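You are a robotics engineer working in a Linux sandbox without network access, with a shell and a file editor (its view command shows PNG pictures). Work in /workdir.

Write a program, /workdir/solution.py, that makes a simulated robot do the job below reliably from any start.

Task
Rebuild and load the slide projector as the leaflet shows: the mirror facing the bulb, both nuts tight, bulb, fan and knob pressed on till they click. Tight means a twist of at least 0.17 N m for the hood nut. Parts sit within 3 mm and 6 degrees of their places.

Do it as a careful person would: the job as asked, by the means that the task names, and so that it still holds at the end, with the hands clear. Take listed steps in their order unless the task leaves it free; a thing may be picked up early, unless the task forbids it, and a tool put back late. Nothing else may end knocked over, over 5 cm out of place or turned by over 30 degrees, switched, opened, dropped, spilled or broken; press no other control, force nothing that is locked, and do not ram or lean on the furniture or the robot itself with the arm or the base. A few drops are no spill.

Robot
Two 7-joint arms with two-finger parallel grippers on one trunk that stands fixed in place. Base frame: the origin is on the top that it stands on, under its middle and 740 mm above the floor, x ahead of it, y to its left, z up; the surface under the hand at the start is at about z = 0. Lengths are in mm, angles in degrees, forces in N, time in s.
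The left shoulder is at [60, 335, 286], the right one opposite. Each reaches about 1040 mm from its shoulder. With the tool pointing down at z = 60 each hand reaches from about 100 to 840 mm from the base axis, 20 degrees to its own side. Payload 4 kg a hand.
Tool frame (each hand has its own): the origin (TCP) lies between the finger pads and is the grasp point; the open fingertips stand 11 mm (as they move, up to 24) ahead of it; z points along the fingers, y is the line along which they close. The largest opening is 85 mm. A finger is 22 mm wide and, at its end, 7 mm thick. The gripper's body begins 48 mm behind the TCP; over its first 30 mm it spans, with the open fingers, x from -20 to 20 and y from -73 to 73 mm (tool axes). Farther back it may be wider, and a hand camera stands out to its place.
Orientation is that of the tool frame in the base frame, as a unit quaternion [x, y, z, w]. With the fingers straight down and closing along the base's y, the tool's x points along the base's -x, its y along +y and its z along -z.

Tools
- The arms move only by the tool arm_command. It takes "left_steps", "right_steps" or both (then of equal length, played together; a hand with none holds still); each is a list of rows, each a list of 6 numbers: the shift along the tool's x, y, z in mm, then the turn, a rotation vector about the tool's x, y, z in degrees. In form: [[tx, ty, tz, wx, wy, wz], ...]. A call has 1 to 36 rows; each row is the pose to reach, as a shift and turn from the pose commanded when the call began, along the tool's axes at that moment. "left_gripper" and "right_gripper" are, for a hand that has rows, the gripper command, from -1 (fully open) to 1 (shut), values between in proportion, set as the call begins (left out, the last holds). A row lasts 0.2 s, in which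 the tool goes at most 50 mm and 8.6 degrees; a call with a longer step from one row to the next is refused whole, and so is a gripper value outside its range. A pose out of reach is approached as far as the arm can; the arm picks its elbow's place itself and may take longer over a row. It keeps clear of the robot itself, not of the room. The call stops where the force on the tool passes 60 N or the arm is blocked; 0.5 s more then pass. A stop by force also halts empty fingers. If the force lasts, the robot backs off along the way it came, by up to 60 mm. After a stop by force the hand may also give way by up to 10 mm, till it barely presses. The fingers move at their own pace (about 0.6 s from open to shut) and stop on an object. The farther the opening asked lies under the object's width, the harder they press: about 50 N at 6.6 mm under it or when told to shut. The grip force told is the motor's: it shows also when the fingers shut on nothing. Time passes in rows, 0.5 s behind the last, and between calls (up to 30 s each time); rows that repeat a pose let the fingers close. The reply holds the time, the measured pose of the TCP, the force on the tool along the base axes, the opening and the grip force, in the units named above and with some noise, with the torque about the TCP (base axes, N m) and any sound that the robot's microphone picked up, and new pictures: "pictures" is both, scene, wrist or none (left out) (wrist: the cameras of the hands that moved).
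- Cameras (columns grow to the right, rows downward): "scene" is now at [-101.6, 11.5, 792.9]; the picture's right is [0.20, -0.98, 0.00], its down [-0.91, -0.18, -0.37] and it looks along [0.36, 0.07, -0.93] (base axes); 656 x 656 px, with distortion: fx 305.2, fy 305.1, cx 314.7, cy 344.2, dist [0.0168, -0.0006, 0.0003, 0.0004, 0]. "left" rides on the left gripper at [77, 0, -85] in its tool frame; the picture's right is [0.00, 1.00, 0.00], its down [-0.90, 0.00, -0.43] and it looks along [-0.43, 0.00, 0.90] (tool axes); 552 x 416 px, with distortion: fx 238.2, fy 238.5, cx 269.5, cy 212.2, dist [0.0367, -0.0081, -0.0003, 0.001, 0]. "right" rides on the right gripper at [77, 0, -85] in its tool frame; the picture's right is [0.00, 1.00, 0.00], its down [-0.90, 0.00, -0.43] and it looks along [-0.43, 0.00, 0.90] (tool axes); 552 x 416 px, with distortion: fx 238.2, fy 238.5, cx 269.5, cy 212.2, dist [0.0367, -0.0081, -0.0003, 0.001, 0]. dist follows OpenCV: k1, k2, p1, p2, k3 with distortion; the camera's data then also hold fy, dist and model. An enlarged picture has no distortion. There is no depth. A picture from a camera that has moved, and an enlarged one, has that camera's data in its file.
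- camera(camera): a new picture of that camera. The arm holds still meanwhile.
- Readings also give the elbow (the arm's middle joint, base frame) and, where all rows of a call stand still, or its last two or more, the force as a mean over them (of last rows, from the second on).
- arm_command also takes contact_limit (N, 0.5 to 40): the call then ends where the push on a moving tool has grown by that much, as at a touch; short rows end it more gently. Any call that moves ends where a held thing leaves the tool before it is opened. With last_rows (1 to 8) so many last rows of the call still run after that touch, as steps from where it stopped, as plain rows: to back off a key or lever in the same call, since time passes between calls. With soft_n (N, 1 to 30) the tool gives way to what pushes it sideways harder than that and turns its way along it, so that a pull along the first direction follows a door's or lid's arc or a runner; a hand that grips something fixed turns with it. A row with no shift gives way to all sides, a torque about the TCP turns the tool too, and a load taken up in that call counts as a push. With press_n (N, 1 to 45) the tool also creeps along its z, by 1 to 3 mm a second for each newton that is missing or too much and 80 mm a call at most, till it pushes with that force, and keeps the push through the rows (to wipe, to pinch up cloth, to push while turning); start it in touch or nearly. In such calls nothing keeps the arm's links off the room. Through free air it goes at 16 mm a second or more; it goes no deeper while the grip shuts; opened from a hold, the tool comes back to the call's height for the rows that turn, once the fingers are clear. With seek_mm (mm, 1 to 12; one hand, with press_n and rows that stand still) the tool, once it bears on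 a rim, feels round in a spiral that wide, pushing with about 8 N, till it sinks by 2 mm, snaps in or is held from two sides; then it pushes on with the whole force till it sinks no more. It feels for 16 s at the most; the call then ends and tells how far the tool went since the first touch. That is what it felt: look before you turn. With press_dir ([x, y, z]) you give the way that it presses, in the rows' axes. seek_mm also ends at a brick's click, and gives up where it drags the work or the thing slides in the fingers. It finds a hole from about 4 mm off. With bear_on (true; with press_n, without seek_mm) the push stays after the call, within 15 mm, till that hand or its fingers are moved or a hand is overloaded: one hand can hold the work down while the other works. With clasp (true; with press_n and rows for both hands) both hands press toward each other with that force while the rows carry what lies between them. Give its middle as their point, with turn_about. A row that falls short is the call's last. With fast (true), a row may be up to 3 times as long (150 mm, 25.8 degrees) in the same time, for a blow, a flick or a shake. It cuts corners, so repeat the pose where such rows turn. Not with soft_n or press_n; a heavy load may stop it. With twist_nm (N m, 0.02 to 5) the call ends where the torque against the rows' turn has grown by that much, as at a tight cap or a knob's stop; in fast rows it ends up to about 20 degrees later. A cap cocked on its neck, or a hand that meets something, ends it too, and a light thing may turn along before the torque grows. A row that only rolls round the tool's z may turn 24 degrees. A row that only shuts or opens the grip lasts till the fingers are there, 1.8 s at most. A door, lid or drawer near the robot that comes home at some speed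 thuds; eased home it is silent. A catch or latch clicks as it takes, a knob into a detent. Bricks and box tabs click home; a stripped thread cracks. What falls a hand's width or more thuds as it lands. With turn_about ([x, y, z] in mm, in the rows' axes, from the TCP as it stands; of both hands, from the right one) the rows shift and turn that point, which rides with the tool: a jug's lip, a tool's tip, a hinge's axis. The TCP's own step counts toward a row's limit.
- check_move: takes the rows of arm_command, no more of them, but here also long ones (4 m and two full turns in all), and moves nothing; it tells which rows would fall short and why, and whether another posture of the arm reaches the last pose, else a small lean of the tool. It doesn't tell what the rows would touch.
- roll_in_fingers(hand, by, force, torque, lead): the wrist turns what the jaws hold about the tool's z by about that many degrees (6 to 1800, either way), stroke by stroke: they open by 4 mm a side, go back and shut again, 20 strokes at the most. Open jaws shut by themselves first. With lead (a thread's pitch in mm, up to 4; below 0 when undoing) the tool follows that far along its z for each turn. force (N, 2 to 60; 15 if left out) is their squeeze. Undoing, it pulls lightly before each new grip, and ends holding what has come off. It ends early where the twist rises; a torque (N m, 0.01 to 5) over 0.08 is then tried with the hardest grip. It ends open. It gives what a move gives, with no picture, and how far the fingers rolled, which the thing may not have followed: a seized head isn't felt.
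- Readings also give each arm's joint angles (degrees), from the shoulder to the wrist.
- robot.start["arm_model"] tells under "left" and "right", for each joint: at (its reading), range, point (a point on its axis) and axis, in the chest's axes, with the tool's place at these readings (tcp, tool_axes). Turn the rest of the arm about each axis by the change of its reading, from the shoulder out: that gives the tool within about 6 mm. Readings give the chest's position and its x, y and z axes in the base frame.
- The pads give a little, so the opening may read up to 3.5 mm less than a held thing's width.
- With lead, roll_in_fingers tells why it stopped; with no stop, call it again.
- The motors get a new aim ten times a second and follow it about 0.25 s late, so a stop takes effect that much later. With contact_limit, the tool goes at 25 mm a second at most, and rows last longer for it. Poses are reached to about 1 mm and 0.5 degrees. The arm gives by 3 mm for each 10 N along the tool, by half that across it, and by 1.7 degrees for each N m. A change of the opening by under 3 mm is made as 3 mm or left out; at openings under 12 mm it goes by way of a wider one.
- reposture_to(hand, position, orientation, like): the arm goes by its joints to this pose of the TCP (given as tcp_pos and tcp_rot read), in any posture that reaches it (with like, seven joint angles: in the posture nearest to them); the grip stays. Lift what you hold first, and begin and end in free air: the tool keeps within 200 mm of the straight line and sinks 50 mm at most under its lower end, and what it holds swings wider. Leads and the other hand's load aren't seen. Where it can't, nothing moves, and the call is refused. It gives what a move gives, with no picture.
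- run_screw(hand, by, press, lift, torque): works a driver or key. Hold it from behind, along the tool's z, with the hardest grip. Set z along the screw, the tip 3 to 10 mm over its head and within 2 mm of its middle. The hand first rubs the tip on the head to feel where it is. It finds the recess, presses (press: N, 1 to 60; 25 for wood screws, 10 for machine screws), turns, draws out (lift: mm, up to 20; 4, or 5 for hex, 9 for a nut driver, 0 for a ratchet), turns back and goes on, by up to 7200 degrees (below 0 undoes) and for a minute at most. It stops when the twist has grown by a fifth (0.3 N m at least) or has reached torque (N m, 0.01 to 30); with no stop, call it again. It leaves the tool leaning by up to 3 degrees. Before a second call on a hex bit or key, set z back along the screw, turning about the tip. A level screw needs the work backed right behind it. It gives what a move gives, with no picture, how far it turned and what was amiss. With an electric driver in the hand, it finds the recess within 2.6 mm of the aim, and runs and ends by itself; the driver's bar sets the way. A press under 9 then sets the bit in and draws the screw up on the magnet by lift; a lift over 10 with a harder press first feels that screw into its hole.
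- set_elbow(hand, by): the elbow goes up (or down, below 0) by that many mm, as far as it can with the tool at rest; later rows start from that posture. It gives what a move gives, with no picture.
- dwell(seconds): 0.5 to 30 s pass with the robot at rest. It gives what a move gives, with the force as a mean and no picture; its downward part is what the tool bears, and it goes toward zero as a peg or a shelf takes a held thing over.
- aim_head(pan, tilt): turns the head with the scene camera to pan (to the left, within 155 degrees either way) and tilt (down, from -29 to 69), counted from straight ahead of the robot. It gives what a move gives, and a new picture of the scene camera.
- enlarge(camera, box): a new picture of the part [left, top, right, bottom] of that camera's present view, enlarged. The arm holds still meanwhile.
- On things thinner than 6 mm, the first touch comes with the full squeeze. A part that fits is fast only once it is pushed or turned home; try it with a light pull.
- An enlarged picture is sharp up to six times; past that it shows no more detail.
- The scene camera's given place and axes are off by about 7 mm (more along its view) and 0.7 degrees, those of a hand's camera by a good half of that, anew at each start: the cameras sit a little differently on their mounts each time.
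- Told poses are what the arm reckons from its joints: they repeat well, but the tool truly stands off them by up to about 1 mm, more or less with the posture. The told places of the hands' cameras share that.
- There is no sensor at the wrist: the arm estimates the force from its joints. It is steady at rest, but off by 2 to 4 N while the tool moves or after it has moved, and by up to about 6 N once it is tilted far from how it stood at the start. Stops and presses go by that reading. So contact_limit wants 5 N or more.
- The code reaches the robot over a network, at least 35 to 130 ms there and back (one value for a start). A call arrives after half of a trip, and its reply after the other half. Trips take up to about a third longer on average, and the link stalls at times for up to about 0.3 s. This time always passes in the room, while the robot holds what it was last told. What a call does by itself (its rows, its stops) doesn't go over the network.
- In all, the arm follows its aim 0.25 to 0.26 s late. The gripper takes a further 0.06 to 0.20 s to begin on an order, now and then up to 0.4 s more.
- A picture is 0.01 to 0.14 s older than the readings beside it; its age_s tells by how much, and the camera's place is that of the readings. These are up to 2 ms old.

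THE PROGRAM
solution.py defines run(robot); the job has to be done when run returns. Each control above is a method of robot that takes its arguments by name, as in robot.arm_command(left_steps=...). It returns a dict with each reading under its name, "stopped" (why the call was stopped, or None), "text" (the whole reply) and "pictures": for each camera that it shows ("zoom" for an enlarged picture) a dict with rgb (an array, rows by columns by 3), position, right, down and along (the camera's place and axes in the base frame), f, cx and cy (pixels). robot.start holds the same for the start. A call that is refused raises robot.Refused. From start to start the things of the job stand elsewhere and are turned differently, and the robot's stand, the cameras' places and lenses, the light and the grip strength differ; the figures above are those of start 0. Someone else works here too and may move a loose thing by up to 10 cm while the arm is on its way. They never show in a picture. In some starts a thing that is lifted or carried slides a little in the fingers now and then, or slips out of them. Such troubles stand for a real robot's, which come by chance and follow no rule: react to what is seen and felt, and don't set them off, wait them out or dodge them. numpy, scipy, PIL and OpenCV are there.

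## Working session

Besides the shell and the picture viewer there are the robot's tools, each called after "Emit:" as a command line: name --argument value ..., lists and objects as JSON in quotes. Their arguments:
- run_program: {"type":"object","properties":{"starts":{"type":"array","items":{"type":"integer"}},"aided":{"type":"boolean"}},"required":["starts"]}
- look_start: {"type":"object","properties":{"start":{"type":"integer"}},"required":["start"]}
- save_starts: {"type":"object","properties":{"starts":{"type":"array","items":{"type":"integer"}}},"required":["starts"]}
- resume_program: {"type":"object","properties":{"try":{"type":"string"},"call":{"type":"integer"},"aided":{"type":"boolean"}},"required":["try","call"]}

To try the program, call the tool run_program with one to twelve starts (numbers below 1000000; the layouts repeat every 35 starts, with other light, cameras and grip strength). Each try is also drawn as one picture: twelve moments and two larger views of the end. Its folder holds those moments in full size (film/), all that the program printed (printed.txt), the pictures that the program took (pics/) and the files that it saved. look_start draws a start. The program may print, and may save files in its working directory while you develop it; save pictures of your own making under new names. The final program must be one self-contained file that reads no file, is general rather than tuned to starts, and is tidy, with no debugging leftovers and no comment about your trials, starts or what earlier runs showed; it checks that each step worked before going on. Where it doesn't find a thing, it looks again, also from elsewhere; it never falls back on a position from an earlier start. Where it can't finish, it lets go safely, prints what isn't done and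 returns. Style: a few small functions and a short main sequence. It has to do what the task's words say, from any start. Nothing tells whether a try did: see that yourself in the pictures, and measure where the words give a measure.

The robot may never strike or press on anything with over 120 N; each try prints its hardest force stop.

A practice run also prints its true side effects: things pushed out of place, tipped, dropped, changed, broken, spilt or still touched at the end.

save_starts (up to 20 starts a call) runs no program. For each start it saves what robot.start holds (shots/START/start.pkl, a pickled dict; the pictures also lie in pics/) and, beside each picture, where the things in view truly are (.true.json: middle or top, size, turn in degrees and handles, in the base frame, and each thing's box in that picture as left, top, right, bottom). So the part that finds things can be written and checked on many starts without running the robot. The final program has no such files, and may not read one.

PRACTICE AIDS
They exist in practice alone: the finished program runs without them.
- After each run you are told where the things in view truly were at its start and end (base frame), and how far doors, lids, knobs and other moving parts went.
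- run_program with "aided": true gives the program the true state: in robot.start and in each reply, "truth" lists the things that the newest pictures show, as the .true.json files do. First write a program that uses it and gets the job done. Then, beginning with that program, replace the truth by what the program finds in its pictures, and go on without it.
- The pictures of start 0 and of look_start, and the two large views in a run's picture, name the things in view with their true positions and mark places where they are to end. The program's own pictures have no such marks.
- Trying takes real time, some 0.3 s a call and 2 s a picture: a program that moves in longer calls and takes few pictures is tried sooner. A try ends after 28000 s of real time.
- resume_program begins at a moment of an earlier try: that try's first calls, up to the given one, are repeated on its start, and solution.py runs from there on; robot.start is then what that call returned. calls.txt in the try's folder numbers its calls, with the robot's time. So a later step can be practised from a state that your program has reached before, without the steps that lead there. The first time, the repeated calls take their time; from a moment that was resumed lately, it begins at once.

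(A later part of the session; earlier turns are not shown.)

```bash
cd /workdir; cat src/b_shapes.py src/z_dev.py x1.py build.py; cat lg sm dm
```

```text
# ---------------------------------------------------------------- shapes

class Shape:
    """Painted quads, with the edges between them and the normals on both sides of each edge."""

    def __init__(self, *arrays):
        self.quads, self.normals, self.paints, self.edges, self.sides, self.marked = self.arrays = arrays

    def __add__(self, other):
        return union([self, other])

    def moved(self, T):
        R = T[:3, :3].T
        return Shape(apply(T, self.quads), self.normals @ R, self.paints, apply(T, self.edges), self.sides @ R, self.marked)

    @cached_property
    def corners(self):
        """The outermost points."""
        points = self.quads.reshape(-1, 3)
        return np.unique(points[(points @ np.transpose(list(itertools.product((-1, 0, 1), repeat=3)))).argmax(0)], axis=0)

    def painted(self, paint):
        return Shape(self.quads, self.normals, np.full(len(self.paints), paint), *self.arrays[3:])

    def scatter(self, count=None, gap=None):
        """Points spread over the surface, with their normals and paints."""
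        a, b, c, d = self.quads.transpose(1, 0, 2)
        area = np.cumsum(norm(np.cross(c - a, d - b), axis=1) / 2)
        count = count or int(area[-1] / gap ** 2)
        face = np.searchsorted(area, (np.arange(count) + .5) / count * area[-1])
        u, v = (np.arange(count) * [[.7548777], [.5698403]] % 1)[..., None]
        points = (a[face] * (1 - u) + b[face] * u) * (1 - v) + (d[face] * (1 - u) + c[face] * u) * v
        return points, self.normals[face], self.paints[face]


def union(shapes):
    return Shape(*map(np.concatenate, zip(*(shape.arrays for shape in shapes))))


def skin(rings, paints):
    """The surface over a stack of rings of points, with one paint or one for each band."""
    rings = np.array(rings, float)
    ahead = np.roll(rings, -1, 1)
    quads = np.stack([rings[:-1], ahead[:-1], ahead[1:], rings[1:]], 2)
    N = np.cross(quads[:, :, 2] - quads[:, :, 0], quads[:, :, 3] - quads[:, :, 1])
    N /= norm(N, axis=2, keepdims=True)
    paints = np.broadcast_to(np.array(paints.split())[:, None], N.shape[:2])
    edges = np.r_[np.stack([rings[:-1], rings[1:]], 2), np.stack([rings, ahead], 2)]
    sides = np.r_[np.stack([np.roll(N, 1, 1), N], 2), np.stack([np.r_[N[:1], N], np.r_[N, N[-1:]]], 2)]
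    marked = (sides[:, :, 0] * sides[:, :, 1]).sum(2) < .8
    marked[len(N):] |= np.r_[paints, [[''] * N.shape[1]]] != np.r_[[[''] * N.shape[1]], paints]
    real = norm(edges[:, :, 0] - edges[:, :, 1], axis=2) > 1e-3
    return Shape(quads.reshape(-1, 4, 3), N.reshape(-1, 3), paints.ravel(), edges[real], sides[real], marked[real])


def circle(n):
    angles = np.arange(n) * 2 * np.pi / n
    return np.c_[np.cos(angles), np.sin(angles)]


def lathe(profile, paints, n=32):
    """A body of revolution about z; the profile of (radius, height) runs up the outside."""
    return skin([np.c_[r * circle(n), [z] * n] for r, z in profile], paints)


def slab(x, y, profile, paints):
    """Like lathe, for a rectangle of half sizes x and y; the profile gives (inset, height)."""
    return skin([np.c_[SQUARE * np.maximum([x - inset, y - inset], 0) * (inset < 99), [z] * 4] for inset, z in profile], paints)


def block(x0, x1, y0, y1, z0, z1, paint):
    return slab((x1 - x0) / 2, (y1 - y0) / 2, [(99, z0), (0, z0), (0, z1), (99, z1)], paint).moved(shift((x0 + x1) / 2, (y0 + y1) / 2))


def ridge(x0, x1, y0, y1, z0, z1, bevels, paint):
    """A block without a bottom, whose top is bevelled at its (x0, x1, y0, y1) sides."""
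    foot = np.array([x0, x1, y0, y1], float)
    top = foot + np.multiply(bevels, [1, -1, 1, -1])
    levels = (foot, z0), (foot, z1 - 1.6 * max(bevels)), (top, z1), (np.repeat([x0 + x1, y0 + y1], 2) / 2, z1)
    return skin([np.c_[r[[1, 0, 0, 1]], r[[3, 3, 2, 2]], [z] * 4] for r, z in levels], paint)


def twice(shape):
    return shape + shape.moved(turn(z=180))


def tray(length, width, height, slots, gap, paint):
    """Side walls and the dividers between slots, for a rack or the magazine."""
    ends = np.r_[-length, np.repeat(slots, 2) + np.tile([-gap, gap], len(slots)), length].reshape(-1, 2)
    dividers = union(ridge(a, b, 3 - width, width - 3, 0, height, (2, 2, 0, 0), paint) for a, b in ends)
    return dividers + twice(ridge(-length, length, width - 3, width, 0, height, (0, 0, 1.8, 0), paint))


def plate(thickness, rim, window, paint):
    """A frame that stands across x; its rim and its window are rings of points."""
    rings = [np.c_[[side * thickness / 2] * len(ring), ring] for side in (-1, 1) for ring in [0 * window, window, rim][::-side]]
    return skin(rings, f'any {paint} {paint} {paint} any')


def disc(radius, paint):
    return lathe([(radius, 0), (0, 0)], paint, 24)


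def patch(x, y, paint):
    return slab(x, y, [(0, 0), (99, 0)], paint)


SQUARE = np.array([[1, 1], [-1, 1], [-1, -1], [1, -1]])
ALONG_X = turn(y=90)
AXIS = 40
FAN_SHAFT, SOCKET, KNOB_SHAFT, FRAME = (-116, AXIS), (-49, AXIS), (99, -55), (-36, -56)
STUDS = (-135, 74), (15, 3)
OPTIC_SLOTS = -77, -21, 3, 27
SLIDE_SLOTS = np.arange(-45, 46, 18)

SHAFT = lathe([(8, 40), (8, 44), (3, 44), (3, 54), (2, 55), (0, 55)], 'grey grey steel steel steel', 20)
POSTS = twice(ridge(-6.43, 6.43, 23.5, 26.57, 40, 60, (0, 0, 1.2, 0), 'steel')
              + ridge(3.35, 6.43, 19.5, 23.5, 40, 60, (1.2, 0, 0, 0), 'steel')
              + ridge(-6.43, -3.35, 19.5, 23.5, 40, 60, (0, 1.2, 0, 0), 'steel'))
BASE = slab(150, 95, [(3, 4), (.9, 5.3), (0, 7.5), (0, 36.5), (.9, 38.7), (2.2, 39.7), (4, 40), (99, 40)], 'beige')
FITTINGS = union([
    SHAFT.moved(shift(*FAN_SHAFT)), SHAFT.moved(shift(*KNOB_SHAFT)),
    lathe([(11, 40), (11, 48), (6.25, 48), (6.25, 40), (0, 40)], 'white white any any').moved(shift(*SOCKET)),
    *(POSTS.moved(shift(x, AXIS)) for x in OPTIC_SLOTS),
    *(lathe([(2.8, 40), (2.8, 114), (2, 115), (0, 115)], 'steel', 16).moved(shift(*stud)) for stud in STUDS),
    block(49, 55, 10, 22, 40, 94, 'grey'), block(49, 55, 58, 70, 40, 94, 'grey'),
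    block(49, 55, 22, 58, 79, 94, 'grey'), block(49, 55, 22, 58, 40, 51, 'grey'),
    lathe([(20.45, 73.1), (25.2, 73.1), (25.2, 109.2), (20.45, 109.2), (20.45, 73.1)], 'grey').moved(shift(0, AXIS, 65) @ ALONG_X),
    slab(59.8, 33.2, [(0, 40), (0, 48), (2.5, 48), (4, 46.5), (4, 40)], 'grey').moved(shift(*FRAME))])

FAN = lathe([(0, 0), (22, 0), (22, 3), (8, 3), (8, 31), (7, 32), (0, 32)], 'orange') + union(
    block(8, 21.5, -.7, .7, 3, 15, 'orange').moved(turn(z=45 * i)) for i in range(8))
BULB = lathe([(0, 0), (4, 0), (6, 2), (6, 14), (9, 18), (9, 42), (7, 46), (0, 46)], 'steel steel steel cream cream cream cream')
KNOB = lathe([(0, 0), (14, 0), (14, 16.5), (12.5, 18), (10, 18), (0, 18)], 'black black black black steel')
NUT = lathe([(3.3, 0), (7, 0), (7, 4), (12.3, 4), (12.3, 14), (3.3, 14), (3.3, 0)], 'brass brass brass brass brass any')
LENS = lathe([(0, -35), (18.5, -35), (20, -33.5), (20, 9), (23.45, 9), (23.45, 34), (22.45, 35), (17.8, 35), (0, 35)],
             'steel steel steel black black black black any')
HOOD_HOLES = union(disc(3.8, 'black').moved(shift(*hole, 62.05)) for hole in ((-81.5, 34), (68.5, -37)))
HOOD = union([
    block(-94.75, 94.75, -47.1, 47.1, 59, 62, 'grey'), block(-94.75, -91.75, -44.1, 44.1, 0, 59, 'grey'),
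    block(-94.75, 94.75, 44.1, 47.1, 0, 59, 'grey'), block(-94.75, 94.75, -47.1, -44.1, 0, 59, 'grey'),
    slab(30, 12, [(0, 62), (0, 80), (99, 80)], 'any white'),
    *(patch(1.75, 8.4, 'black').moved(shift(6.75 * i - 23.6, 0, 80.05)) for i in range(8)),
    HOOD_HOLES])
MAGAZINE = tray(55, 28.55, 25.7, SLIDE_SLOTS, 1.9, 'pale') + union(
    patch(3.5, 25.5, 'black').moved(shift(x, 0, 25)) for x in SLIDE_SLOTS)
SLIDES = {colour: plate(3, SQUARE * 25, SQUARE * [18, 12], colour) for colour in ('white', 'blue', 'yellow', 'green', 'red', 'orange')}
LANDSCAPE = twice(union(patch(2.5, 18, paint).moved(shift(1.5, 0, z) @ ALONG_X) for paint, z in (('sky', 9.5), ('hill', -9.5))))
MIRROR, FILTER, CONDENSER = (plate(6, 23 * circle(24) / abs(circle(24)).max(1, keepdims=True), 17.75 * circle(24), colour)
                             for colour in ('red', 'green', 'black'))
MIRROR_FACES = disc(17, 'shine').moved(ALONG_X @ shift(z=3)) + disc(17, 'dull').moved(turn(y=-90) @ shift(z=3))
SLIDE_RACK_SLOTS, OPTIC_RACK_SLOTS = np.arange(-80, 81, 32), np.arange(-54, 55, 36)
SLIDE_RACK = tray(93.7, 28.5, 20, SLIDE_RACK_SLOTS, 1.9, 'wood')
OPTIC_RACK = tray(73.5, 26.5, 20, OPTIC_RACK_SLOTS, 3.4, 'wood')
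STAND = lathe([(22, 0), (22, 5), (12, 5), (12, 14), (6, 14), (0, 14)], 'wood wood wood wood any')
CRADLE = block(-30.7, 30.7, -23.7, 23.7, 0, 4, 'wood') + union(block(-30.7, 5, y, y + 8, 4, 14, 'wood') for y in (-23.7, 15.7))
LEAFLET = slab(1.5, 212, [(0, z) for z in np.linspace(0, 302, 16)], 'paper').moved(turn(y=30)) + block(3, 200, -212, 212, 0, 2, 'paper')
MAST = -25, 0
TRUNK = union([lathe([(50, 0), (50, 75), (0, 75)], 'any', 16), block(-60, 45, -30, 30, 75, 130, 'any'),
               lathe([(25, 130), (25, 700)], 'any', 8).moved(shift(*MAST)),
               *(lathe([(48, 0), (52, 330), (0, 330)], 'any', 16).moved(shift(60, y)) for y in (-335, 335))])


def fingertip(opening):
    """How far the fingers end ahead of the TCP."""
    return np.interp(opening, [0, 25, 45, 60, 75, 85], [24, 24, 22, 19, 15, 11])


def hand_boxes(opening):
    """Boxes round the fingers, gripper, camera and wrist in the tool frame, as x0, x1, y0, y1, z0, z1."""
    h, tip = opening / 2, fingertip(opening)
    finger = [(-11, 11, h, h + 7, tip - 38, tip), (-7.5, 7.5, h + 7, h + 13, tip - 40, tip - 6),
              (-18, 18, h, h + 31, tip - 55, tip - 38), (-20, 20, 0, 62 + h / 3, -90, tip - 47)]
    return np.array(finger + [(a, b, -d, -c, e, f) for a, b, c, d, e, f in finger]
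                    + [(-46, 46, -46, 46, -350, -85), (-57, 98, -18, 18, -117, -80), (0, 80, -45, 45, -165, -135)])


@lru_cache
def hand_points(opening):
    """Points in the tool frame all over the hand and the way that its pads close, close-set on the fingers."""
    boxes = hand_boxes(opening)
    boxes[[0, 4], [2, 3]] += -9, 9
    boxes = [block(*box, 'any') for box in boxes]
    return np.vstack([np.r_[box.corners, box.scatter(gap=2.5 if box.corners[:, 2].max() > -22 else 7)[0]] for box in boxes])


class Relief:
    """How high a shape stands over the table, in cells of 1 mm, with margins of several widths round it."""
    CORNER, SIZE, MARGINS = (-300, -1000), (1300, 2000), (0, 1, 3, 8, 15)

    def __init__(self, shape):
        heights = np.zeros(self.SIZE[::-1], np.float32)
        tops = shape.quads[..., 2].max(1)
        for i in np.argsort(tops):
            cv2.fillConvexPoly(heights, np.int32((shape.quads[i, :, :2] - self.CORNER) * 16), float(tops[i]), shift=4)
        self.heights = {margin: cv2.dilate(heights, cv2.getStructuringElement(cv2.MORPH_ELLIPSE, (2 * margin + 1,) * 2))
                        for margin in self.MARGINS}

    def cells(self, points):
        return tuple(np.clip(points[:, :2] - self.CORNER + .5, 0, np.subtract(self.SIZE, 1)).astype(int).T[::-1])

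    def under(self, points, margin):
        return self.heights[margin][self.cells(points)]

    def clearance(self, points, margin):
        return (points[:, 2] - self.under(points, margin)).min()

    def unrest(self, points):
        """How far the points of a thing would be sunk into the table or afloat in the air."""
        return max(-points[:, 2].min() - 1, self.clearance(points, 3) - 2, 0)


# ---------------------------------------------------------------- dev harness
import pickle, time, traceback, os, re
np.set_printoptions(suppress=True, precision=2, linewidth=200)
_LOG = open('log.txt', 'w')
_N = {'calls': 0, 'pics': 0}


def _fmt(a):
    if isinstance(a, np.ndarray) and a.shape == (4, 4): return str(untwist(a).round(1))
    if isinstance(a, (float, np.floating)): return f'{a:.2f}'
    return str(a)


def log(*a, picture=None, pictures=(), shape=None, pose=None):
    tag = ''
    pictures = [picture] if picture is not None else pictures
    if len(pictures):
        _N['pics'] += 1
        os.makedirs('dbg', exist_ok=True)
        name = f"dbg/{_N['pics']:03d}_{a[0]}_{str(a[1]).replace(' ', '_')[:20] if isinstance(a[1], str) else ''}"
        ims = []
        for p in pictures:
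            k = 1.5 if len(pictures) == 1 else 1
            im = cv2.resize(p.raw[..., ::-1], None, fx=k, fy=k, interpolation=cv2.INTER_CUBIC)
            if shape is not None:
                pts, _ = outline(p, shape, p.view @ pose)
                for q in (p.pixels(apply(p.view @ pose, pts)) + .5) * k - .5:
                    cv2.circle(im, (int(q[0] * 16), int(q[1] * 16)), int(8 * k), (255, 0, 255), -1, cv2.LINE_AA, 4)
            ims.append(cv2.resize(im, (int(552 * k), int(416 * k))))
        ims += [0 * ims[0]] * (-len(ims) % 3 if len(ims) > 1 else 0)
        cv2.imwrite(name + '.jpg', np.vstack([np.hstack(ims[i:i + 3]) for i in range(0, len(ims), 3)]))
        pickle.dump(dict(pics=[(p.data, p.tool, p.arm.name, p.opening) for p in pictures], pose=pose, state=_state(_N['bench']), truth=_N.get('truth')), open(name + '.pkl', 'wb'))
        tag = f"[{_N['pics']}]"
    print(*map(_fmt, a), tag, file=_LOG, flush=True)


_init = Picture.__init__
def _init2(self, data, arm):
    _init(self, data, arm); self.raw = data['rgb']; self.data = data; self.opening = arm.opening
Picture.__init__ = _init2


class Spy:
    def __init__(self, robot, calls=0):
        self.robot, self.start, self.Refused = robot, robot.start, robot.Refused
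        _N['calls'] = calls

    def __getattr__(self, name):
        def call(**k):
            _N['calls'] += 1
            r = getattr(self.robot, name)(**k)
            if r.get('truth'): _N['truth'] = r['truth']
            if name != 'enlarge':
                h = k.get('hand') or ('left' if 'left_steps' in k else 'right')
                opts = {a: b for a, b in k.items() if not a.endswith('steps') and a not in ('hand', 'position', 'orientation', 'like')}
                rows = k.get(h + '_steps')
                extra = [l for l in r['text'].split('\n') if not re.match(r'(t|left_[\w ]+|right_[\w ]+|chest \w+|head pan, tilt):', l) and 'joints allow' not in l]
                print(f"   #{_N['calls']} t={r.get('t')} {name} {h} {len(rows) if rows else ''} {np.round(rows[-1], 1) if rows else ''} {opts or ''} -> {r.get(h + '_tcp_pos')} F{r.get(h + '_force')} o{r.get(h + '_opening')} q{np.round(r.get(h + '_joint angles', [])).astype(int)} {extra or ''}", file=_LOG, flush=True)
            return r
        return call


_NAMES = {'rear condenser': 'condenser', 'front condenser': 'condenser', 'rear nut': 'nut', 'front nut': 'nut', 'heat filter': 'filter', 'lens': 'projection', 'hood': 'lamp hood', 'bulb': 'projector bulb', 'magazine': 'slide magazine'}
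def truth(part, arm):
    key = _NAMES.get(part.name, part.name.replace(' slide', ' photo'))
    mid = apply(part.pose, (part.shape.corners.min(0) + part.shape.corners.max(0)) / 2)
    c = [t for t in _N.get('truth') or [] if key in t['name']]
    if c:
        t = min(c, key=lambda t: norm(mid - t['centre']))
        log('truth', 'err(tool)', (t['centre'] - mid) @ arm.pose[:3, :3], 'tilt', t.get('tilt'), 'mine', np.degrees(np.arccos(np.clip(part.pose[2, 2], -1, 1))))


def _things(table):
    return [*table.loose, *table.optics, *table.slides]


def _state(bench):
    t = bench.table
    return dict(things={x.name: (getattr(x.base, 'name', None), x.local) for x in _things(t)}, low=getattr(t, 'low', None), high=getattr(t, 'high', None),
                arms={a.name: (a.eye, a.mat, a.pose) for a in bench.arms}, calls=_N['calls'], v2=True, fast=[x.name for x in _things(t) if x.fast])


def checkpoint(bench, label):
    pickle.dump(_state(bench), open(f'state_{label}.pkl', 'wb'))
    log('==== checkpoint', label, 'call', _N['calls'], 'cpu', time.process_time())


def restore(bench, state):
    t = bench.table
    by = {x.name: x for x in (*_things(t), *bench.arms)}
    for name, (base, local) in state['things'].items():
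        by[name].base, by[name].local, by[name].fast = by.get(base), local, name in state['fast']
    for a in bench.arms:
        a.eye, a.mat = state['arms'][a.name][:2]
    t.low, t.high = state['low'], state['high']
    t.mat = union(patch(25, 25, 'mat').moved(shift(*corner + [25, 25, -1])) for corner in grid(t.low - 10, t.high - 20, 50).reshape(-1, 3))
    _N['calls'] = state['calls']
RESUME = None
DROPS = .25
_Fitter = Fitter
class Fitter(_Fitter):
    def __init__(self, robot):
        super().__init__(Spy(robot)); _N['bench'] = self
        self.dice = np.random.default_rng(int(abs(robot.start['left_tcp_pos'][0]) * 10 + abs(robot.start['right_tcp_pos'][1]) * 1000)); self.dropped = set()

    def get_ready(self):
        if RESUME: return restore(self, pickle.load(open(RESUME, 'rb')))
        super().get_ready(); checkpoint(self, 'ready')

    def bring_home(self, part, doubtful=()):
        n = _N['calls']
        super().bring_home(part, doubtful)
        if _N['calls'] > n: checkpoint(self, part.name.replace(' ', '_'))

    def insert(self, arm, grip, part, seat, spin):
        if self.dice.random() < DROPS and part not in self.dropped:
            self.dropped.add(part)
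            a, b = arm.pose, seat.pose(seat.depth + 39) @ spin @ inv(part.local); u = self.dice.uniform(.05, 1)
            self.go(arm, at(a[:3, 3] * (1 - u) + b[:3, 3] * u, a if u < .5 else b))
            arm.grip(min(grip.width + 20, 85)); arm.grip(0); log('DROP', part.name, u, part.pose)
            raise Trouble('it slipped out of the fingers (practice)')
        return super().insert(arm, grip, part, seat, spin)

_run = run
def run(robot):
    try: _run(robot)
    except Exception:
        log(traceback.format_exc()); checkpoint(_N['bench'], 'crash'); raise
    log('==== end', 'call', _N['calls'], 'cpu', time.process_time())
import sys,glob,re
# build.py final | build.py dev [extra.py]
src=''.join(open(f).read() for f in sorted(glob.glob('/workdir/src/[a-y]_*.py')))
if sys.argv[1]=='final':
    src=''.join(l for l in src.splitlines(True) if not l.rstrip().endswith('#dev'))
else:
    src+=open('/workdir/src/z_dev.py').read()
    for f in sys.argv[2:]: src+='\n\n'+open(f).read()
open('/workdir/solution.py','w').write(src)
compile(src,'solution.py','exec'); print(len(src.splitlines()),'lines')
#!/bin/bash
# lg RUN_startK [from-regex] [v]   (v: with calls)
f=/workdir/runs/$1/log.txt
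if [ -n "$3" ]; then sed -n "/${2:-.}/,\$p" $f | sed -e 's/arm_command //; s/the force on the tool changed by as much as was asked; the commanded pose now lies on the row.s line, as far along as the tool got/TOUCH/; s/\([0-9]\.[0-9][0-9]\)[0-9]*/\1/g; s/  */ /g' | cut -c1-${W:-330}
else sed -n "/${2:-.}/,\$p" $f | grep -v '^   #' | grep -v '^    \|^  File\|^Traceback\|^ $' | sed 's/  */ /g' | cut -c1-200; fi
#!/usr/bin/env python3
# sm RUN.. : one line per start
import sys,re,glob
for pat in sys.argv[1:]:
  for d in sorted(glob.glob(f'/workdir/runs/{pat}*'),key=lambda s:int(s.split('start')[1])):
    cur=''
    for l in open(d+'/log.txt'):
        w=l.split()
        if not w: continue
        if w[0]=='plan': m=re.search(r'(\S+) \S+ (left|right) (\d+) (.)',l); cur+=f' {w[1][:4]}:{m[2][0]}{m[3]}'+('*' if m[4]=='(' else '')
        elif w[0]=='gap': cur+=' g'+re.search(r' (-?\d+\.\d)\d ',l)[1]+'!'*('True' in l)
        elif w[0]=='press': cur+=f' p{w[1]}:{w[2][:-1]}'+'!'*int(w[3])
        elif w[0]=='tighten': cur+=f' T{w[1][:-1]}'
        elif w[0]=='locate': cur+=' L'+re.search(r' (-?\d+\.\d\d) ',l)[1]
        elif w[0]=='DROP': cur+=' DROP'
        elif w[0]=='review': cur+=' REV'+l[7:l.index(']')+1]
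        elif w[0]=='inspect': cur+=' i'+re.search(r' (-?\d+\.\d\d) ',l)[1]
        elif 'Error' in l or w[0]=='trouble': cur+=' <<'+l.replace('trouble ','').strip()[:90]+'>>'
        elif w[0]=='====': cur+=f' #{w[-3]}|'
    print(d.split('/')[-1],cur)
#!/bin/bash
# dm RUN_startK cols scale n1 n2 ... : montage of debug overlays into tmp/m.jpg
D=/workdir/runs/$1/dbg; c=$2; s=$3; shift 3
python3 /workdir/mont.py /workdir/tmp/m.jpg $c $s $(for n in "$@"; do ls $D/$(printf %03d $n)_*.jpg; done)
```

```bash
cd /workdir; for s in 40 41 43; do echo == $s; ./lg 023_start$s 'checkpoint orange' | head -30; done
```

```text
== 40
==== checkpoint orange_slide call 851 cpu 386.91 
confirm lens 0.94 
confirm magazine 0.90 
confirm white slide 1.02 
marks white slide [0.57 0.58 0.05 0.05 0.48 0.48 0.14 0.14] 
confirm blue slide 1.02 
marks blue slide [0.56 0.57 0.1 0.1 0.47 0.48 0.07 0.07] 
confirm yellow slide 1.14 
marks yellow slide [0.47 0.48 0.21 0.2 0.74 0.73 0.14 0.14] 
confirm green slide 0.96 
marks green slide [0.45 0.46 0.27 0.27 0.58 0.57 0.21 0.21] 
confirm red slide 0.89 
marks red slide [0.61 0.62 0.16 0.16 0.62 0.62 0.16 0.15] 
confirm orange slide 1.06 
marks orange slide [0.53 0.53 0.35 0.35 0.57 0.57 0.38 0.38] 
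review ['yellow slide'] [161]
locate body 1.04 0.65 [248.1 57.4 -0.1 0. 0. 175.3] [162]
match body 1.04 [248.1 57.4 -0.1 0. 0. 175.3] 
marks body [0.] 
locate yellow slide 0.87 1.23 [297.6 109.7 68.9 179.9 -6.3 -0.2] [163]
match yellow slide 0.87 [297.6 109.7 68.9 179.9 -6.3 -0.2] 
marks yellow slide [0.75 0.75 0.18 0.17 0.69 0.69 0.22 0.2 ] 
plan yellow slide inf inf left 0 0 
trouble yellow slide the yellow slide is out of reach [] 
locate yellow slide 1.00 0.44 [297.4 109.4 68.7 -0. -0.1 176. ] [164]
match yellow slide 1.00 [297.4 109.4 68.7 -0. -0.1 176. ] 
marks yellow slide [0.59 0.59 0.24 0.25 0.85 0.83 0.21 0.22] 
plan yellow slide inf inf left 0 0 
trouble yellow slide the yellow slide is out of reach [] 
locate yellow slide 1.06 0.41 [297.4 109.4 68.8 0.1 0.1 176. ] [165]
== 41
==== checkpoint orange_slide call 785 cpu 334.15 
confirm lens 0.85 
confirm magazine 0.59 
confirm white slide 0.57 
marks white slide [0.26 0.25 0.2 0.19 0.22 0.22 0.14 0.14] 
confirm blue slide 0.68 
marks blue slide [0.47 0.48 0.22 0.22 0.37 0.37 0.16 0.15] 
confirm yellow slide 0.69 
marks yellow slide [0.47 0.47 0.24 0.23 0.62 0.62 0.21 0.21] 
confirm green slide 0.64 
marks green slide [0.62 0.62 0.5 0.5 0.91 0.9 0.46 0.46] 
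confirm red slide 0.52 
marks red slide [0.39 0.39 0.5 0.5 0.4 0.4 0.53 0.54] 
confirm orange slide 0.51 
marks orange slide [0.43 0.43 0.29 0.28 0.45 0.45 0.3 0.3 ] 
review ['green slide'] [148]
locate body 1.10 1.34 [309.7 -14. -0. 0. -0. -88.2] [149]
match body 1.10 [309.7 -14. -0. 0. -0. -88.2] 
marks body [0.] 
locate green slide 0.99 3.29 [252.8 11.9 68.9 0.2 0.1 -88.2] [150]
match green slide 0.99 [252.8 11.9 68.9 0.2 0.1 -88.2] 
marks green slide [0.47 0.46 0.02 0.03 0.76 0.76 0.04 0.04] 
plan green slide inf inf left 0 0 
trouble green slide the green slide is out of reach [] 
locate green slide 0.93 0.85 [252.4 12.3 68.5 0.7 0.4 -88.4] [151]
match green slide 0.93 [252.4 12.3 68.5 0.7 0.4 -88.4] 
marks green slide [0.35 0.35 0.11 0.1 0.47 0.46 0.09 0.09] 
plan green slide inf inf left 0 0 
trouble green slide the green slide is out of reach [] 
locate green slide 0.94 0.47 [ 252.7 12.2 68.9 -125. -129. -1.2] [152]
== 43
==== checkpoint orange_slide call 466 cpu 189.23 
confirm lens 0.33 
confirm magazine 0.72 
confirm white slide 1.02 
marks white slide [0.61 0.62 0.1 0.11 0.51 0.5 0.16 0.19] 
confirm blue slide 0.93 
marks blue slide [0.44 0.45 0.07 0.09 0.41 0.42 0.06 0.06] 
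confirm yellow slide 0.91 
marks yellow slide [0.4 0.4 0.24 0.23 0.74 0.74 0.15 0.17] 
confirm green slide 0.76 
marks green slide [0.46 0.46 0.13 0.13 0.52 0.52 0.14 0.14] 
confirm red slide 0.90 
marks red slide [0.6 0.61 0.17 0.17 0.61 0.61 0.15 0.15] 
confirm orange slide 1.08 
marks orange slide [0.72 0.72 0.4 0.39 0.69 0.69 0.25 0.25] 
review ['lens', 'yellow slide'] [112]
locate body 0.48 11.88 [366.7 168.1 -0.1 -0. 0. -81.2] [113]
match body 0.48 [366.7 168.1 -0.1 -0. 0. -81.2] 
locate body 1.14 inf [377.9 165.3 -0.4 0. 0. -85.8] [114]
locate body 1.15 0.59 [377.4 165.2 -0.4 0. -0. -85.8] [115]
match body 1.15 [377.4 165.2 -0.4 0. -0. -85.8] 
marks body [0.] 
locate lens 0.90 1.29 [423.8 68.3 63.6 66.2 71.2 -66.1] [116]
match lens 0.90 [423.8 68.3 63.6 66.2 71.2 -66.1] 
marks lens [0.] 
==== checkpoint lens call 521 cpu 232.52 
locate body 1.04 0.39 [377.6 165.5 -0.3 0. 0. -85.8] [117]
match body 1.04 [377.6 165.5 -0.3 0. 0. -85.8] 
marks body [0.] 
locate yellow slide 1.12 1.61 [319.8 206.8 69. 0.6 0.5 -85.6] [118]
```

```bash
cd /workdir; ./lg 023_start39 'checkpoint rear_nut' v | head -60 | cut -c1-260
```

```text
==== checkpoint rear_nut call 394 cpu 166.90 
plan front nut 1.47 0.48 left 1 0 
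 #395 t=1116.6 set_elbow left {'by': 47.42} -> [417.1, 21.1, 162.5] F[-1.7, -1.3, -0.5] o36.0 q[ 25 32 -23 94 14 56 156] 
 #396 t=1119.2 left 10 [-38.5 -68.9 6.8 1.7 -2. -41.6] {'left_gripper': 0.11} -> [417.0, -57.8, 156.9] F[0.5, -1.2, -0.3] o36.0 q[ 40 36 -11 86 7 55 114] 
 #397 t=1121.7 left 10 [ 39.2 -106.9 18.6 3.7 0.9 -53.5] {'left_gripper': 0.11} -> [402.3, -171.5, 143.7] F[-0.3, -1.7, 0.9] o36.0 q[57 43 3 73 -4 57 61] 
 #398 t=1124.3 left 10 [114.3 -17. 26.4 1.7 5.1 -47.4] {'left_gripper': 0.11} -> [373.5, -285.2, 127.1] F[-0.1, -1.7, 0.0] o36.0 q[ 68 52 14 60 -14 57 12] 
refit front nut 1.19 [-1.79 1.27 0.07] [ 0. 0. -0.11] [71]
 #400 t=1126.7 left 7 [ 2.7 2.2 74.5 -0.2 -0.2 0.1] -> [378.9, -302.6, 54.8] F[-0.4, -1.1, 1.5] o36.0 q[ 68 60 14 57 -16 53 13] 
 #401 t=1127.6 left 2 [ 0.3 -0. 0. 0.2 0.2 0.2] {'contact_limit': 10} -> [378.6, -302.4, 55.5] F[-0.4, -1.0, 0.9] o36.0 q[ 69 60 14 57 -16 53 12] 
 #402 t=1129.6 left 7 [-4.7 -0.1 25.2 -0.3 0.1 0.1] {'contact_limit': 8} -> [379.1, -303.8, 29.7] F[-0.4, -0.1, -0.5] o36.0 q[ 68 62 13 58 -16 50 13] 
 #403 t=1131.0 left 3 [0. 0. 0. 0. 0. 0.] {'left_gripper': 1.0} -> [379.2, -303.7, 29.9] F[-0.6, -0.7, 0.0] o24.8 q[ 68 62 13 58 -16 50 13] 
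 #404 t=1132.5 left 5 [ 6.3 0.1 -29.3 0. 0. -0. ] -> [378.8, -303.4, 59.6] F[-1.4, -1.8, 0.8] o24.8 q[ 68 60 13 57 -16 53 13] 
 #405 t=1135.6 left 12 [-112.9 -15.6 -62.3 0. 0. 0. ] -> [345.3, -184.0, 96.6] F[0.3, -2.2, -0.8] o24.8 q[ 67 42 12 88 -16 40 19] 
 #406 t=1137.0 left 3 [0. 0. 0. 0. 0. 0.] {'left_gripper': -0.04} -> [345.3, -184.0, 96.6] F[0.1, -2.0, -0.5] o44.4 q[ 67 42 12 88 -16 40 19] 
 #407 t=1138.5 left 3 [0. 0. 0. 0. 0. 0.] {'left_gripper': 1.0} -> [345.3, -184.0, 96.6] F[0.2, -2.1, -0.5] o0.0 q[ 67 42 12 88 -16 40 19] 
DROP front nut 0.30 [ 346.9 -187.6 66.8 0. -0.1 113.3] 
trouble front nut it slipped out of the fingers (practice) [] 
 #408 t=1140.0 left 3 [0. 0. 0. 0. 0. 0.] {'left_gripper': 0.70} -> [345.3, -184.0, 96.6] F[0.2, -2.1, -0.4] o12.7 q[ 67 42 12 88 -16 40 19] 
 #409 t=1142.6 left 10 [ 25.8 0.3 -120.7 0. 0. -0. ] -> [344.8, -183.9, 220.2] F[-0.5, -1.6, -0.8] o12.7 q[ 69 34 15 78 -12 58 16] 
 #410 t=1149.7 left 30 [-685.2 -264.1 -331. 12.2 -7.6 -114.5] -> [298.9, 599.9, 399.4] F[-0.1, -2.7, -0.5] o12.7 q[ 11 12 75 84 -12 93 15] 
 #411 t=1153.7 right 17 [ -74.1 -168.7 55.1 -1. 8.2 -77. ] {'right_gripper': -1.0} -> [375.2, -431.8, 343.7] F[1.6, -0.5, -2.2] o84.8 q[-42 -2 -22 102 -1 72 49] 
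 #412 t=1157.9 right 18 [ 79.2 -189.1 142.7 8.5 0. -87.9] {'right_gripper': -1.0} -> [370.5, -234.4, 191.2] F[0.8, 0.2, -0.2] o84.8 q[-18 16 -42 117 13 52 86] 
 #414 t=1160.5 right 9 [33.5 14.1 -4.3 12.1 -7.9 29.2] {'right_gripper': -1.0} -> [367.7, -198.0, 195.5] F[0.7, 0.6, -1.4] o84.8 q[ 4 25 -32 104 17 70 45] 
 #415 t=1162.6 right 8 [ 37.6 -5.8 -7.4 1.6 -16.5 31.1] {'right_gripper': -1.0} -> [364.3, -159.1, 197.3] F[0.6, 1.2, 0.8] o84.8 q[ 24 35 -22 90 18 88 6] 
 #417 t=1166.2 right 14 [-14.3 28. 8.8 30.1 0. 52. ] {'right_gripper': -1.0} -> [378.6, -188.0, 197.1] F[0.5, 0.0, 1.3] o84.8 q[ 10 34 -9 90 -5 85 -20] 
locate front nut 1.24 62.44 [ 396.3 -161.8 14. 1.8 180. 0. ] [72]
match front nut 1.24 [ 396.3 -161.8 14. 1.8 180. 0. ] 
marks front nut [0.] 
plan front nut 29.94 8.95 left 11 ('', array([ 414., -384., 12., 91., 52., -91.])) 
 #419 t=1186.3 right 17 [-153.4 415.9 -143.6 12.2 28.6 44.3] -> [298.6, -600.9, 398.2] F[0.7, 1.0, -1.3] o84.8 q[-32 6 20 83 -2 91 4] 
 #420 t=1194.4 left 36 [-334.2 357. 139.4 66. -23.1 151.8] {'left_gripper': 0.11} -> [341.4, 112.8, 259.7] F[0.3, -2.8, -0.1] o37.9 q[78 34 22 91 23 91 56] 
 #421 t=1197.1 left 13 [ 242.5 -128.8 -187.7 28.6 0.9 14.4] {'left_gripper': 0.11} -> [329.9, -201.3, 213.8] F[0.9, -2.1, 0.1] o37.9 q[87 58 15 46 28 95 64] ['left hand out of reach, approached as far as the arm can: row 11 (row 11: the arm would meet the othe
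trouble front nut the left arm did not get there: it fell short [] 
 #422 t=1198.5 left 3 [0. 0. 0. 0. 0. 0.] {'left_gripper': -0.05} -> [329.6, -201.3, 213.7] F[1.0, -2.0, 0.0] o44.8 q[87 58 15 46 28 95 64] 
 #423 t=1199.2 left 2 [-4.4 -0.2 -4.5 0. -0. -0. ] -> [329.5, -201.3, 213.8] F[0.9, -1.9, -0.1] o44.8 q[87 58 15 46 28 95 64] ['left hand out of reach, approached as far as the arm can: row 1 (row 1: the arm would meet the other arm; short by 6.0 mm and 0.0 de
 #424 t=1200.7 left 36 [-429.6 508.3 162.9 -60.5 4.2 -129.7] -> [329.6, -201.3, 213.8] F[1.2, -1.8, 0.0] o44.8 q[87 58 15 46 28 95 64] ['left hand out of reach, approached as far as the arm can: row 2 (row 2: the arm would meet the other arm; short by 25.0 mm 
trouble front nut the left arm did not get there: it fell short [] 
 #425 t=1202.0 left 3 [0. 0. 0. 0. 0. 0.] {'left_gripper': -0.21} -> [329.5, -201.3, 213.7] F[1.1, -1.9, 0.0] o51.9 q[87 58 15 46 28 95 64] 
 #426 t=1202.8 left 2 [-4.4 -0.2 -4.5 0. -0. -0. ] -> [329.5, -201.3, 213.7] F[1.0, -1.8, -0.1] o51.9 q[87 58 15 46 28 95 64] ['left hand out of reach, approached as far as the arm can: row 1 (row 1: the arm would meet the other arm; short by 6.0 mm and 0.0 de
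 #427 t=1204.2 left 36 [-429.7 508.3 162.8 -60.5 4.2 -129.7] -> [329.5, -201.3, 213.7] F[1.1, -1.8, 0.0] o51.9 q[87 58 15 46 28 95 64] ['left hand out of reach, approached as far as the arm can: row 2 (row 2: the arm would meet the other arm; short by 25.0 mm 
trouble front nut the left arm did not get there: it fell short [] 
 #428 t=1205.6 left 3 [0. 0. 0. 0. 0. 0.] {'left_gripper': -0.38} -> [329.5, -201.3, 213.7] F[1.0, -1.9, 0.1] o58.8 q[87 58 15 46 28 95 64] 
 #429 t=1206.3 left 2 [-4.4 -0.2 -4.5 0. -0. -0. ] -> [329.5, -201.3, 213.7] F[1.1, -1.9, 0.0] o58.8 q[87 58 15 46 28 95 64] ['left hand out of reach, approached as far as the arm can: row 1 (row 1: the arm would meet the other arm; short by 6.0 mm and 0.0 deg
 #430 t=1207.8 left 36 [-429.7 508.3 162.8 -60.5 4.2 -129.7] -> [329.5, -201.3, 213.7] F[1.2, -1.9, -0.1] o58.8 q[87 58 15 46 28 95 64] ['left hand out of reach, approached as far as the arm can: row 2 (row 2: the arm would meet the other arm; short by 25.0 mm
trouble front nut the left arm did not get there: it fell short [] 
 #431 t=1209.2 left 3 [0. 0. 0. 0. 0. 0.] {'left_gripper': -0.54} -> [329.5, -201.3, 213.6] F[1.0, -2.1, 0.0] o65.9 q[87 58 15 46 28 95 64] 
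 #432 t=1209.9 left 2 [-4.5 -0.2 -4.6 0. -0. -0. ] -> [329.5, -201.3, 213.6] F[1.1, -2.0, 0.1] o65.9 q[87 58 15 46 28 95 64] ['left hand out of reach, approached as far as the arm can: row 1 (row 1: the arm would meet the other arm; short by 6.0 mm and 0.0 deg
 #433 t=1211.4 left 36 [-429.7 508.3 162.7 -60.5 4.2 -129.7] -> [329.5, -201.3, 213.6] F[1.1, -2.0, 0.2] o65.9 q[87 58 15 46 28 95 64] ['left hand out of reach, approached as far as the arm can: row 2 (row 2: the arm would meet the other arm; short by 25.0 mm 
trouble front nut the left arm did not get there: it fell short [] 
 #434 t=1213.1 left 3 [0. 0. 0. 0. 0. 0.] {'left_gripper': -0.71} -> [329.5, -201.2, 214.6] F[0.4, -2.1, -0.3] o72.8 q[87 58 15 46 28 95 64] 
 #435 t=1213.9 left 2 [-3.8 -0.1 -3.9 -0. 0. -0. ] -> [329.5, -201.2, 214.6] F[0.4, -1.8, -0.3] o72.8 q[87 58 15 46 28 95 64] ['left hand out of reach, approached as far as the arm can: row 1 (row 1: the arm would meet the other arm; short by 5.0 mm and 0.0 de
 #436 t=1215.3 left 36 [-428.1 509.1 163.1 -60.5 4.2 -129.8] -> [329.5, -201.2, 214.6] F[0.5, -2.1, -0.2] o72.8 q[87 58 15 46 28 95 64] ['left hand out of reach, approached as far as the arm can: row 2 (row 2: the arm would meet the other arm; short by 25.0 mm
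trouble front nut the left arm did not get there: it fell short [] 
 #437 t=1216.7 left 3 [0. 0. 0. 0. 0. 0.] {'left_gripper': -0.87} -> [329.5, -201.2, 214.6] F[0.5, -2.0, -0.2] o79.9 q[87 58 15 46 28 95 64] 
 #438 t=1217.5 left 2 [-3.8 -0.1 -3.9 -0. 0. -0. ] -> [329.5, -201.2, 214.6] F[0.5, -1.9, -0.4] o79.9 q[87 58 15 46 28 95 64] ['left hand out of reach, approached as far as the arm can: row 1 (row 1: the arm would meet the other arm; short by 5.0 mm and 0.0 de
 #439 t=1218.9 left 36 [-428.1 509.1 163.1 -60.5 4.2 -129.8] -> [329.5, -201.2, 214.6] F[0.4, -2.1, -0.3] o79.9 q[87 58 15 46 28 95 64] ['left hand out of reach, approached as far as the arm can: row 2 (row 2: the arm would meet the other arm; short by 25.0 mm
trouble front nut the left arm did not get there: it fell short [] 
 #440 t=1220.5 left 3 [0. 0. 0. 0. 0. 0.] {'left_gripper': -1.0} -> [329.5, -201.1, 214.5] F[0.4, -2.3, -0.2] o84.8 q[87 58 15 46 28 95 64] 
 #441 t=1221.2 left 2 [-3.8 -0.1 -3.9 0. 0. 0. ] -> [329.4, -201.2, 214.5] F[0.6, -2.2, -0.1] o84.8 q[87 58 15 46 28 95 64] ['left hand out of reach, approached as far as the arm can: row 1 (row 1: the arm would meet the other arm; short by 5.0 mm and 0.0 degr
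 #442 t=1222.6 left 36 [-428.7 508.2 164.5 -60.5 4.4 -129.6] -> [329.4, -201.2, 214.5] F[0.5, -2.0, -0.3] o84.8 q[87 58 15 46 28 95 64] ['left hand out of reach, approached as far as the arm can: row 2 (row 2: the arm would meet the other arm; short by 25.0 mm
```

```bash
cd /workdir; grep -h "out of reach, appr" runs/023_start4*/log.txt runs/022_start*/log.txt | sed 's/arm_command //; s/  */ /g; s/hand out of reach, approached as far as the arm can//' | cut -c1-330 | head -20; ./lg 023_start41 'checkpoint magazine' | head -50 | cut -c1-150
```

```text
 #117 t=323.7 right 16 [ 71.5 36.1 -3.2 15.9 -27.1 58.4] {'right_gripper': -1.0} -> [567.4, -395.2, 181.8] F[0.8, 1.0, -0.6] o84.8 q[-175 -64 -107 61 -65 117 -12] ['right : row 16 (row 16: joint 1, 6 at its end (1 is at the shoulder); short by 3.0 mm and 1.0 degrees)']
 #118 t=324.6 set_elbow right {'by': 91.9778273781316} -> [567.5, -395.1, 182.2] F[0.7, 1.1, -0.6] o84.8 q[-175 -64 -107 61 -65 117 -12] ['right : row 1']
 #120 t=325.7 set_elbow right {'by': 91.30516936739518} -> [567.4, -395.1, 182.1] F[0.9, 1.1, -0.6] o84.8 q[-175 -64 -107 61 -65 117 -12] ['right : row 1']
 #122 t=331.2 set_elbow right {'by': 111.07386824630088} -> [528.7, -395.0, 182.8] F[0.4, 1.1, 0.3] o84.8 q[-175 -37 -126 103 -62 76 -50] ['right : row 1']
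 #124 t=337.7 set_elbow right {'by': 34.58947829516174} -> [528.7, -394.9, 182.7] F[0.3, 1.2, 0.3] o84.8 q[-175 -37 -126 103 -62 76 -50] ['right : row 1']
 #449 t=1416.5 set_elbow right {'by': 26.182450895014597} -> [230.7, -517.3, 136.6] F[1.0, 1.5, 0.0] o59.5 q[-174 -23 -110 131 -25 45 84] ['right : row 1']
 #451 t=1417.8 set_elbow right {'by': 22.889375143527175} -> [230.6, -517.3, 136.5] F[1.1, 1.5, -0.2] o59.5 q[-174 -24 -110 131 -25 45 84] ['right : row 1']
 #453 t=1420.8 set_elbow right {'by': 86.74812285644902} -> [223.5, -518.7, 84.2] F[0.6, 0.8, -0.5] o59.5 q[-175 -43 -101 136 -52 50 115] ['right : row 1']
 #455 t=1424.0 right 6 [ 2.7 -0. 24.8 -0. 0. -0.1] {'contact_limit': 8} -> [225.1, -518.4, 48.1] F[0.2, 0.7, -0.3] o59.5 q[-175 -63 -91 138 -69 66 133] ['right : row 4 (row 4: joint 1 at its end (1 is at the shoulder); short by 6.0 mm and 1.0 degrees)']
 #620 t=1882.1 left 33 [-642.6 581.6 234.4 -0.3 -0.3 156.9] {'left_gripper': -0.48235294117647065} -> [332.3, 85.1, 245.0] F[-1.1, 0.5, -0.7] o62.7 q[175 -51 92 93 40 98 -13] ['left : row 21 (row 21: joint 1 at its end (1 is at the shoulder); short by 26.0 mm and 4.0 degrees)']
 #623 t=1885.8 set_elbow left {'by': 115.71796261202734} -> [332.4, 85.0, 246.5] F[-0.8, 0.0, -1.3] o70.1 q[176 -48 95 93 38 96 -10] ['left : row 1']
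 #668 t=2002.9 left 34 [-673.9 590.2 240.4 0.3 -0.6 157.2] {'left_gripper': -0.48235294117647065} -> [327.9, 98.4, 248.2] F[-0.7, 0.5, -0.2] o62.7 q[175 -51 94 92 37 100 -14] ['left : row 21 (row 21: joint 1 at its end (1 is at the shoulder); short by 34.0 mm and 5.0 degrees)']
 #671 t=2006.7 set_elbow left {'by': 112.03823106962784} -> [328.0, 98.7, 249.3] F[-0.6, 0.4, -0.3] o70.1 q[175 -51 94 92 37 100 -14] ['left : row 1']
 #754 t=2231.3 left 35 [-700.4 607.7 237.3 0. 0.1 156.8] {'left_gripper': -0.48235294117647065} -> [328.3, 116.9, 255.2] F[-0.6, 1.3, -2.1] o62.7 q[175 -53 94 89 35 106 -18] ['left : row 21 (row 21: joint 1 at its end (1 is at the shoulder); short by 29.0 mm and 5.0 degrees)']
 #757 t=2235.2 set_elbow left {'by': 119.93695928796292} -> [328.1, 117.2, 256.3] F[-0.5, 1.1, -2.3] o69.6 q[175 -53 94 89 35 106 -18] ['left : row 1']
 #173 t=457.2 set_elbow left {'by': 206.26749082872925} -> [87.8, 187.2, 470.9] F[0.8, 1.0, -0.8] o85.3 q[-11 -39 28 124 -40 115 -8] ['left : row 1']
 #177 t=487.4 set_elbow left {'by': 125.60440226379416} -> [61.4, 157.6, 645.7] F[-0.2, 0.4, -0.4] o59.0 q[ 14 -36 23 99 -62 116 -28] ['left : row 1']
 #204 t=553.1 set_elbow left {'by': 208.2614054620493} -> [86.8, 187.9, 467.2] F[-0.1, 0.1, -0.6] o85.3 q[-14 -38 28 125 -39 117 -4] ['left : row 1']
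 #208 t=584.7 set_elbow left {'by': 128.33469878230142} -> [61.1, 158.9, 645.7] F[0.4, 0.1, -0.4] o59.0 q[ 14 -36 23 99 -62 116 -27] ['left : row 1']
 #235 t=649.9 set_elbow left {'by': 206.43633417454657} -> [86.2, 187.6, 463.2] F[0.1, 0.9, -2.1] o85.3 q[-12 -39 28 126 -39 116 -6] ['left : row 1']
==== checkpoint magazine call 599 cpu 270.13 
plan white slide 3.20 2.49 right 9 0 
refit slide rack 1.13 [-2.16 -0.58 0.2 ] [ 0.03 -0.02 -0.17] [103]
held white slide 1.02 [-0.24 0.05 -0.13 0.24 -0.2 -0.14] [104]
truth err(tool) [0.08 0.7 0.29] tilt 1 mine 0.69 
there body 0.51 [-1.44 -1.72 1.39 0.22] 
pin magazine 0.65 [-0.01 0.83 1.27 -0.19] [105]
held white slide 1.02 [-0.02 0.05 0.05 0.06 -0.01 0.04] [106]
truth err(tool) [-0.01 0.04 0.53] tilt 0 mine 0.12 
there body 0.58 [-0.17 -0.06 1.44 0.03] 
pin magazine 0.61 [ 0.03 0.87 1.26 -0.21] [107]
gap white slide -2.50 [-1.03 -2.21 -2.5 ] False 
inspect white slide 1.13 [-0.01 -0.16 0.01] [108]
truth err(tool) [-1.16 0.43 3.08] tilt 0 mine 0.03 
==== checkpoint white_slide call 618 cpu 275.57 
plan blue slide 2.37 0.71 left 0 0 
trouble blue slide the left arm did not get there: it fell short [] 
locate blue slide 1.00 1.09 [ 304.7 -265.9 30.8 0.2 -0.1 70.9] [109]
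match blue slide 1.00 [ 304.7 -265.9 30.8 0.2 -0.1 70.9] 
marks blue slide [0.76 0.75 0.51 0.51 0.47 0.47 0.48 0.48] 
plan blue slide 3.66 2.01 right 0 0 
refit slide rack 0.98 [0.94 0.04 0.27] [0. 0. 0.05] [110]
held blue slide 1.04 [ 0.37 -0.14 -0.88 -0.14 -0.88 0.07] [111]
truth err(tool) [-0.29 0.13 0.34] tilt 0 mine 0.70 
there body 0.52 [ 0.1 -0.35 0.97 -0.15] 
pin magazine 0.71 [ 0.09 0.18 1.39 -0.06] [112]
held blue slide 1.02 [-0.82 -0.03 -0.3 -0.02 1.22 0.13] [113]
truth err(tool) [ 0.17 -0.53 1.33] tilt 1 mine 0.93 
there body 0.53 [-0.15 0.14 1.06 -0.03] 
pin magazine 0.67 [ 0.7 -0.61 0.03 0. ] [114]
gap blue slide 0.10 [-0.34 -0.27 0.1 ] False 
inspect blue slide 0.85 [-0.18 0.35 -0.21] [115]
truth err(tool) [ 0.02 -0.79 1.14] tilt 0 mine 0.03 
==== checkpoint blue_slide call 648 cpu 286.48 
plan yellow slide 6.33 3.33 right 11 0 
refit slide rack 1.26 [-1.07 0.01 -0.32] [-0.03 -0.02 0.07] [116]
held yellow slide 1.02 [-0.28 -0.06 -0.2 0.05 -0.34 -0.03] [117]
truth err(tool) [ 0.38 0.04 -0.31] tilt 0 mine 0.34 
there body 0.63 [-0.4 0.17 0.57 0.16] 
pin magazine 0.62 [ 0.59 0.76 0.75 -0.16] [118]
held yellow slide 1.05 [-0.04 -0.01 0.02 -0.06 -0.1 0.01] [119]
truth err(tool) [0.33 0.08 0.22] tilt 0 mine 0.19 
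there body 0.64 [ 0.07 -0.52 0.14 0.01] 
pin magazine 0.67 [ 0.51 0.11 0.88 -0.05] [120]
gap yellow slide -0.69 [-0.57 0.5 -0.69] False 
inspect yellow slide 1.10 [-0.01 0.18 -0.02] [121]
truth err(tool) [0.79 0.39 0.81] tilt 0 mine 0.03 
==== checkpoint yellow_slide call 666 cpu 291.93 
plan green slide 2.65 1.00 left 0 0 
trouble green slide the left arm did not get there: it fell short [] 
```

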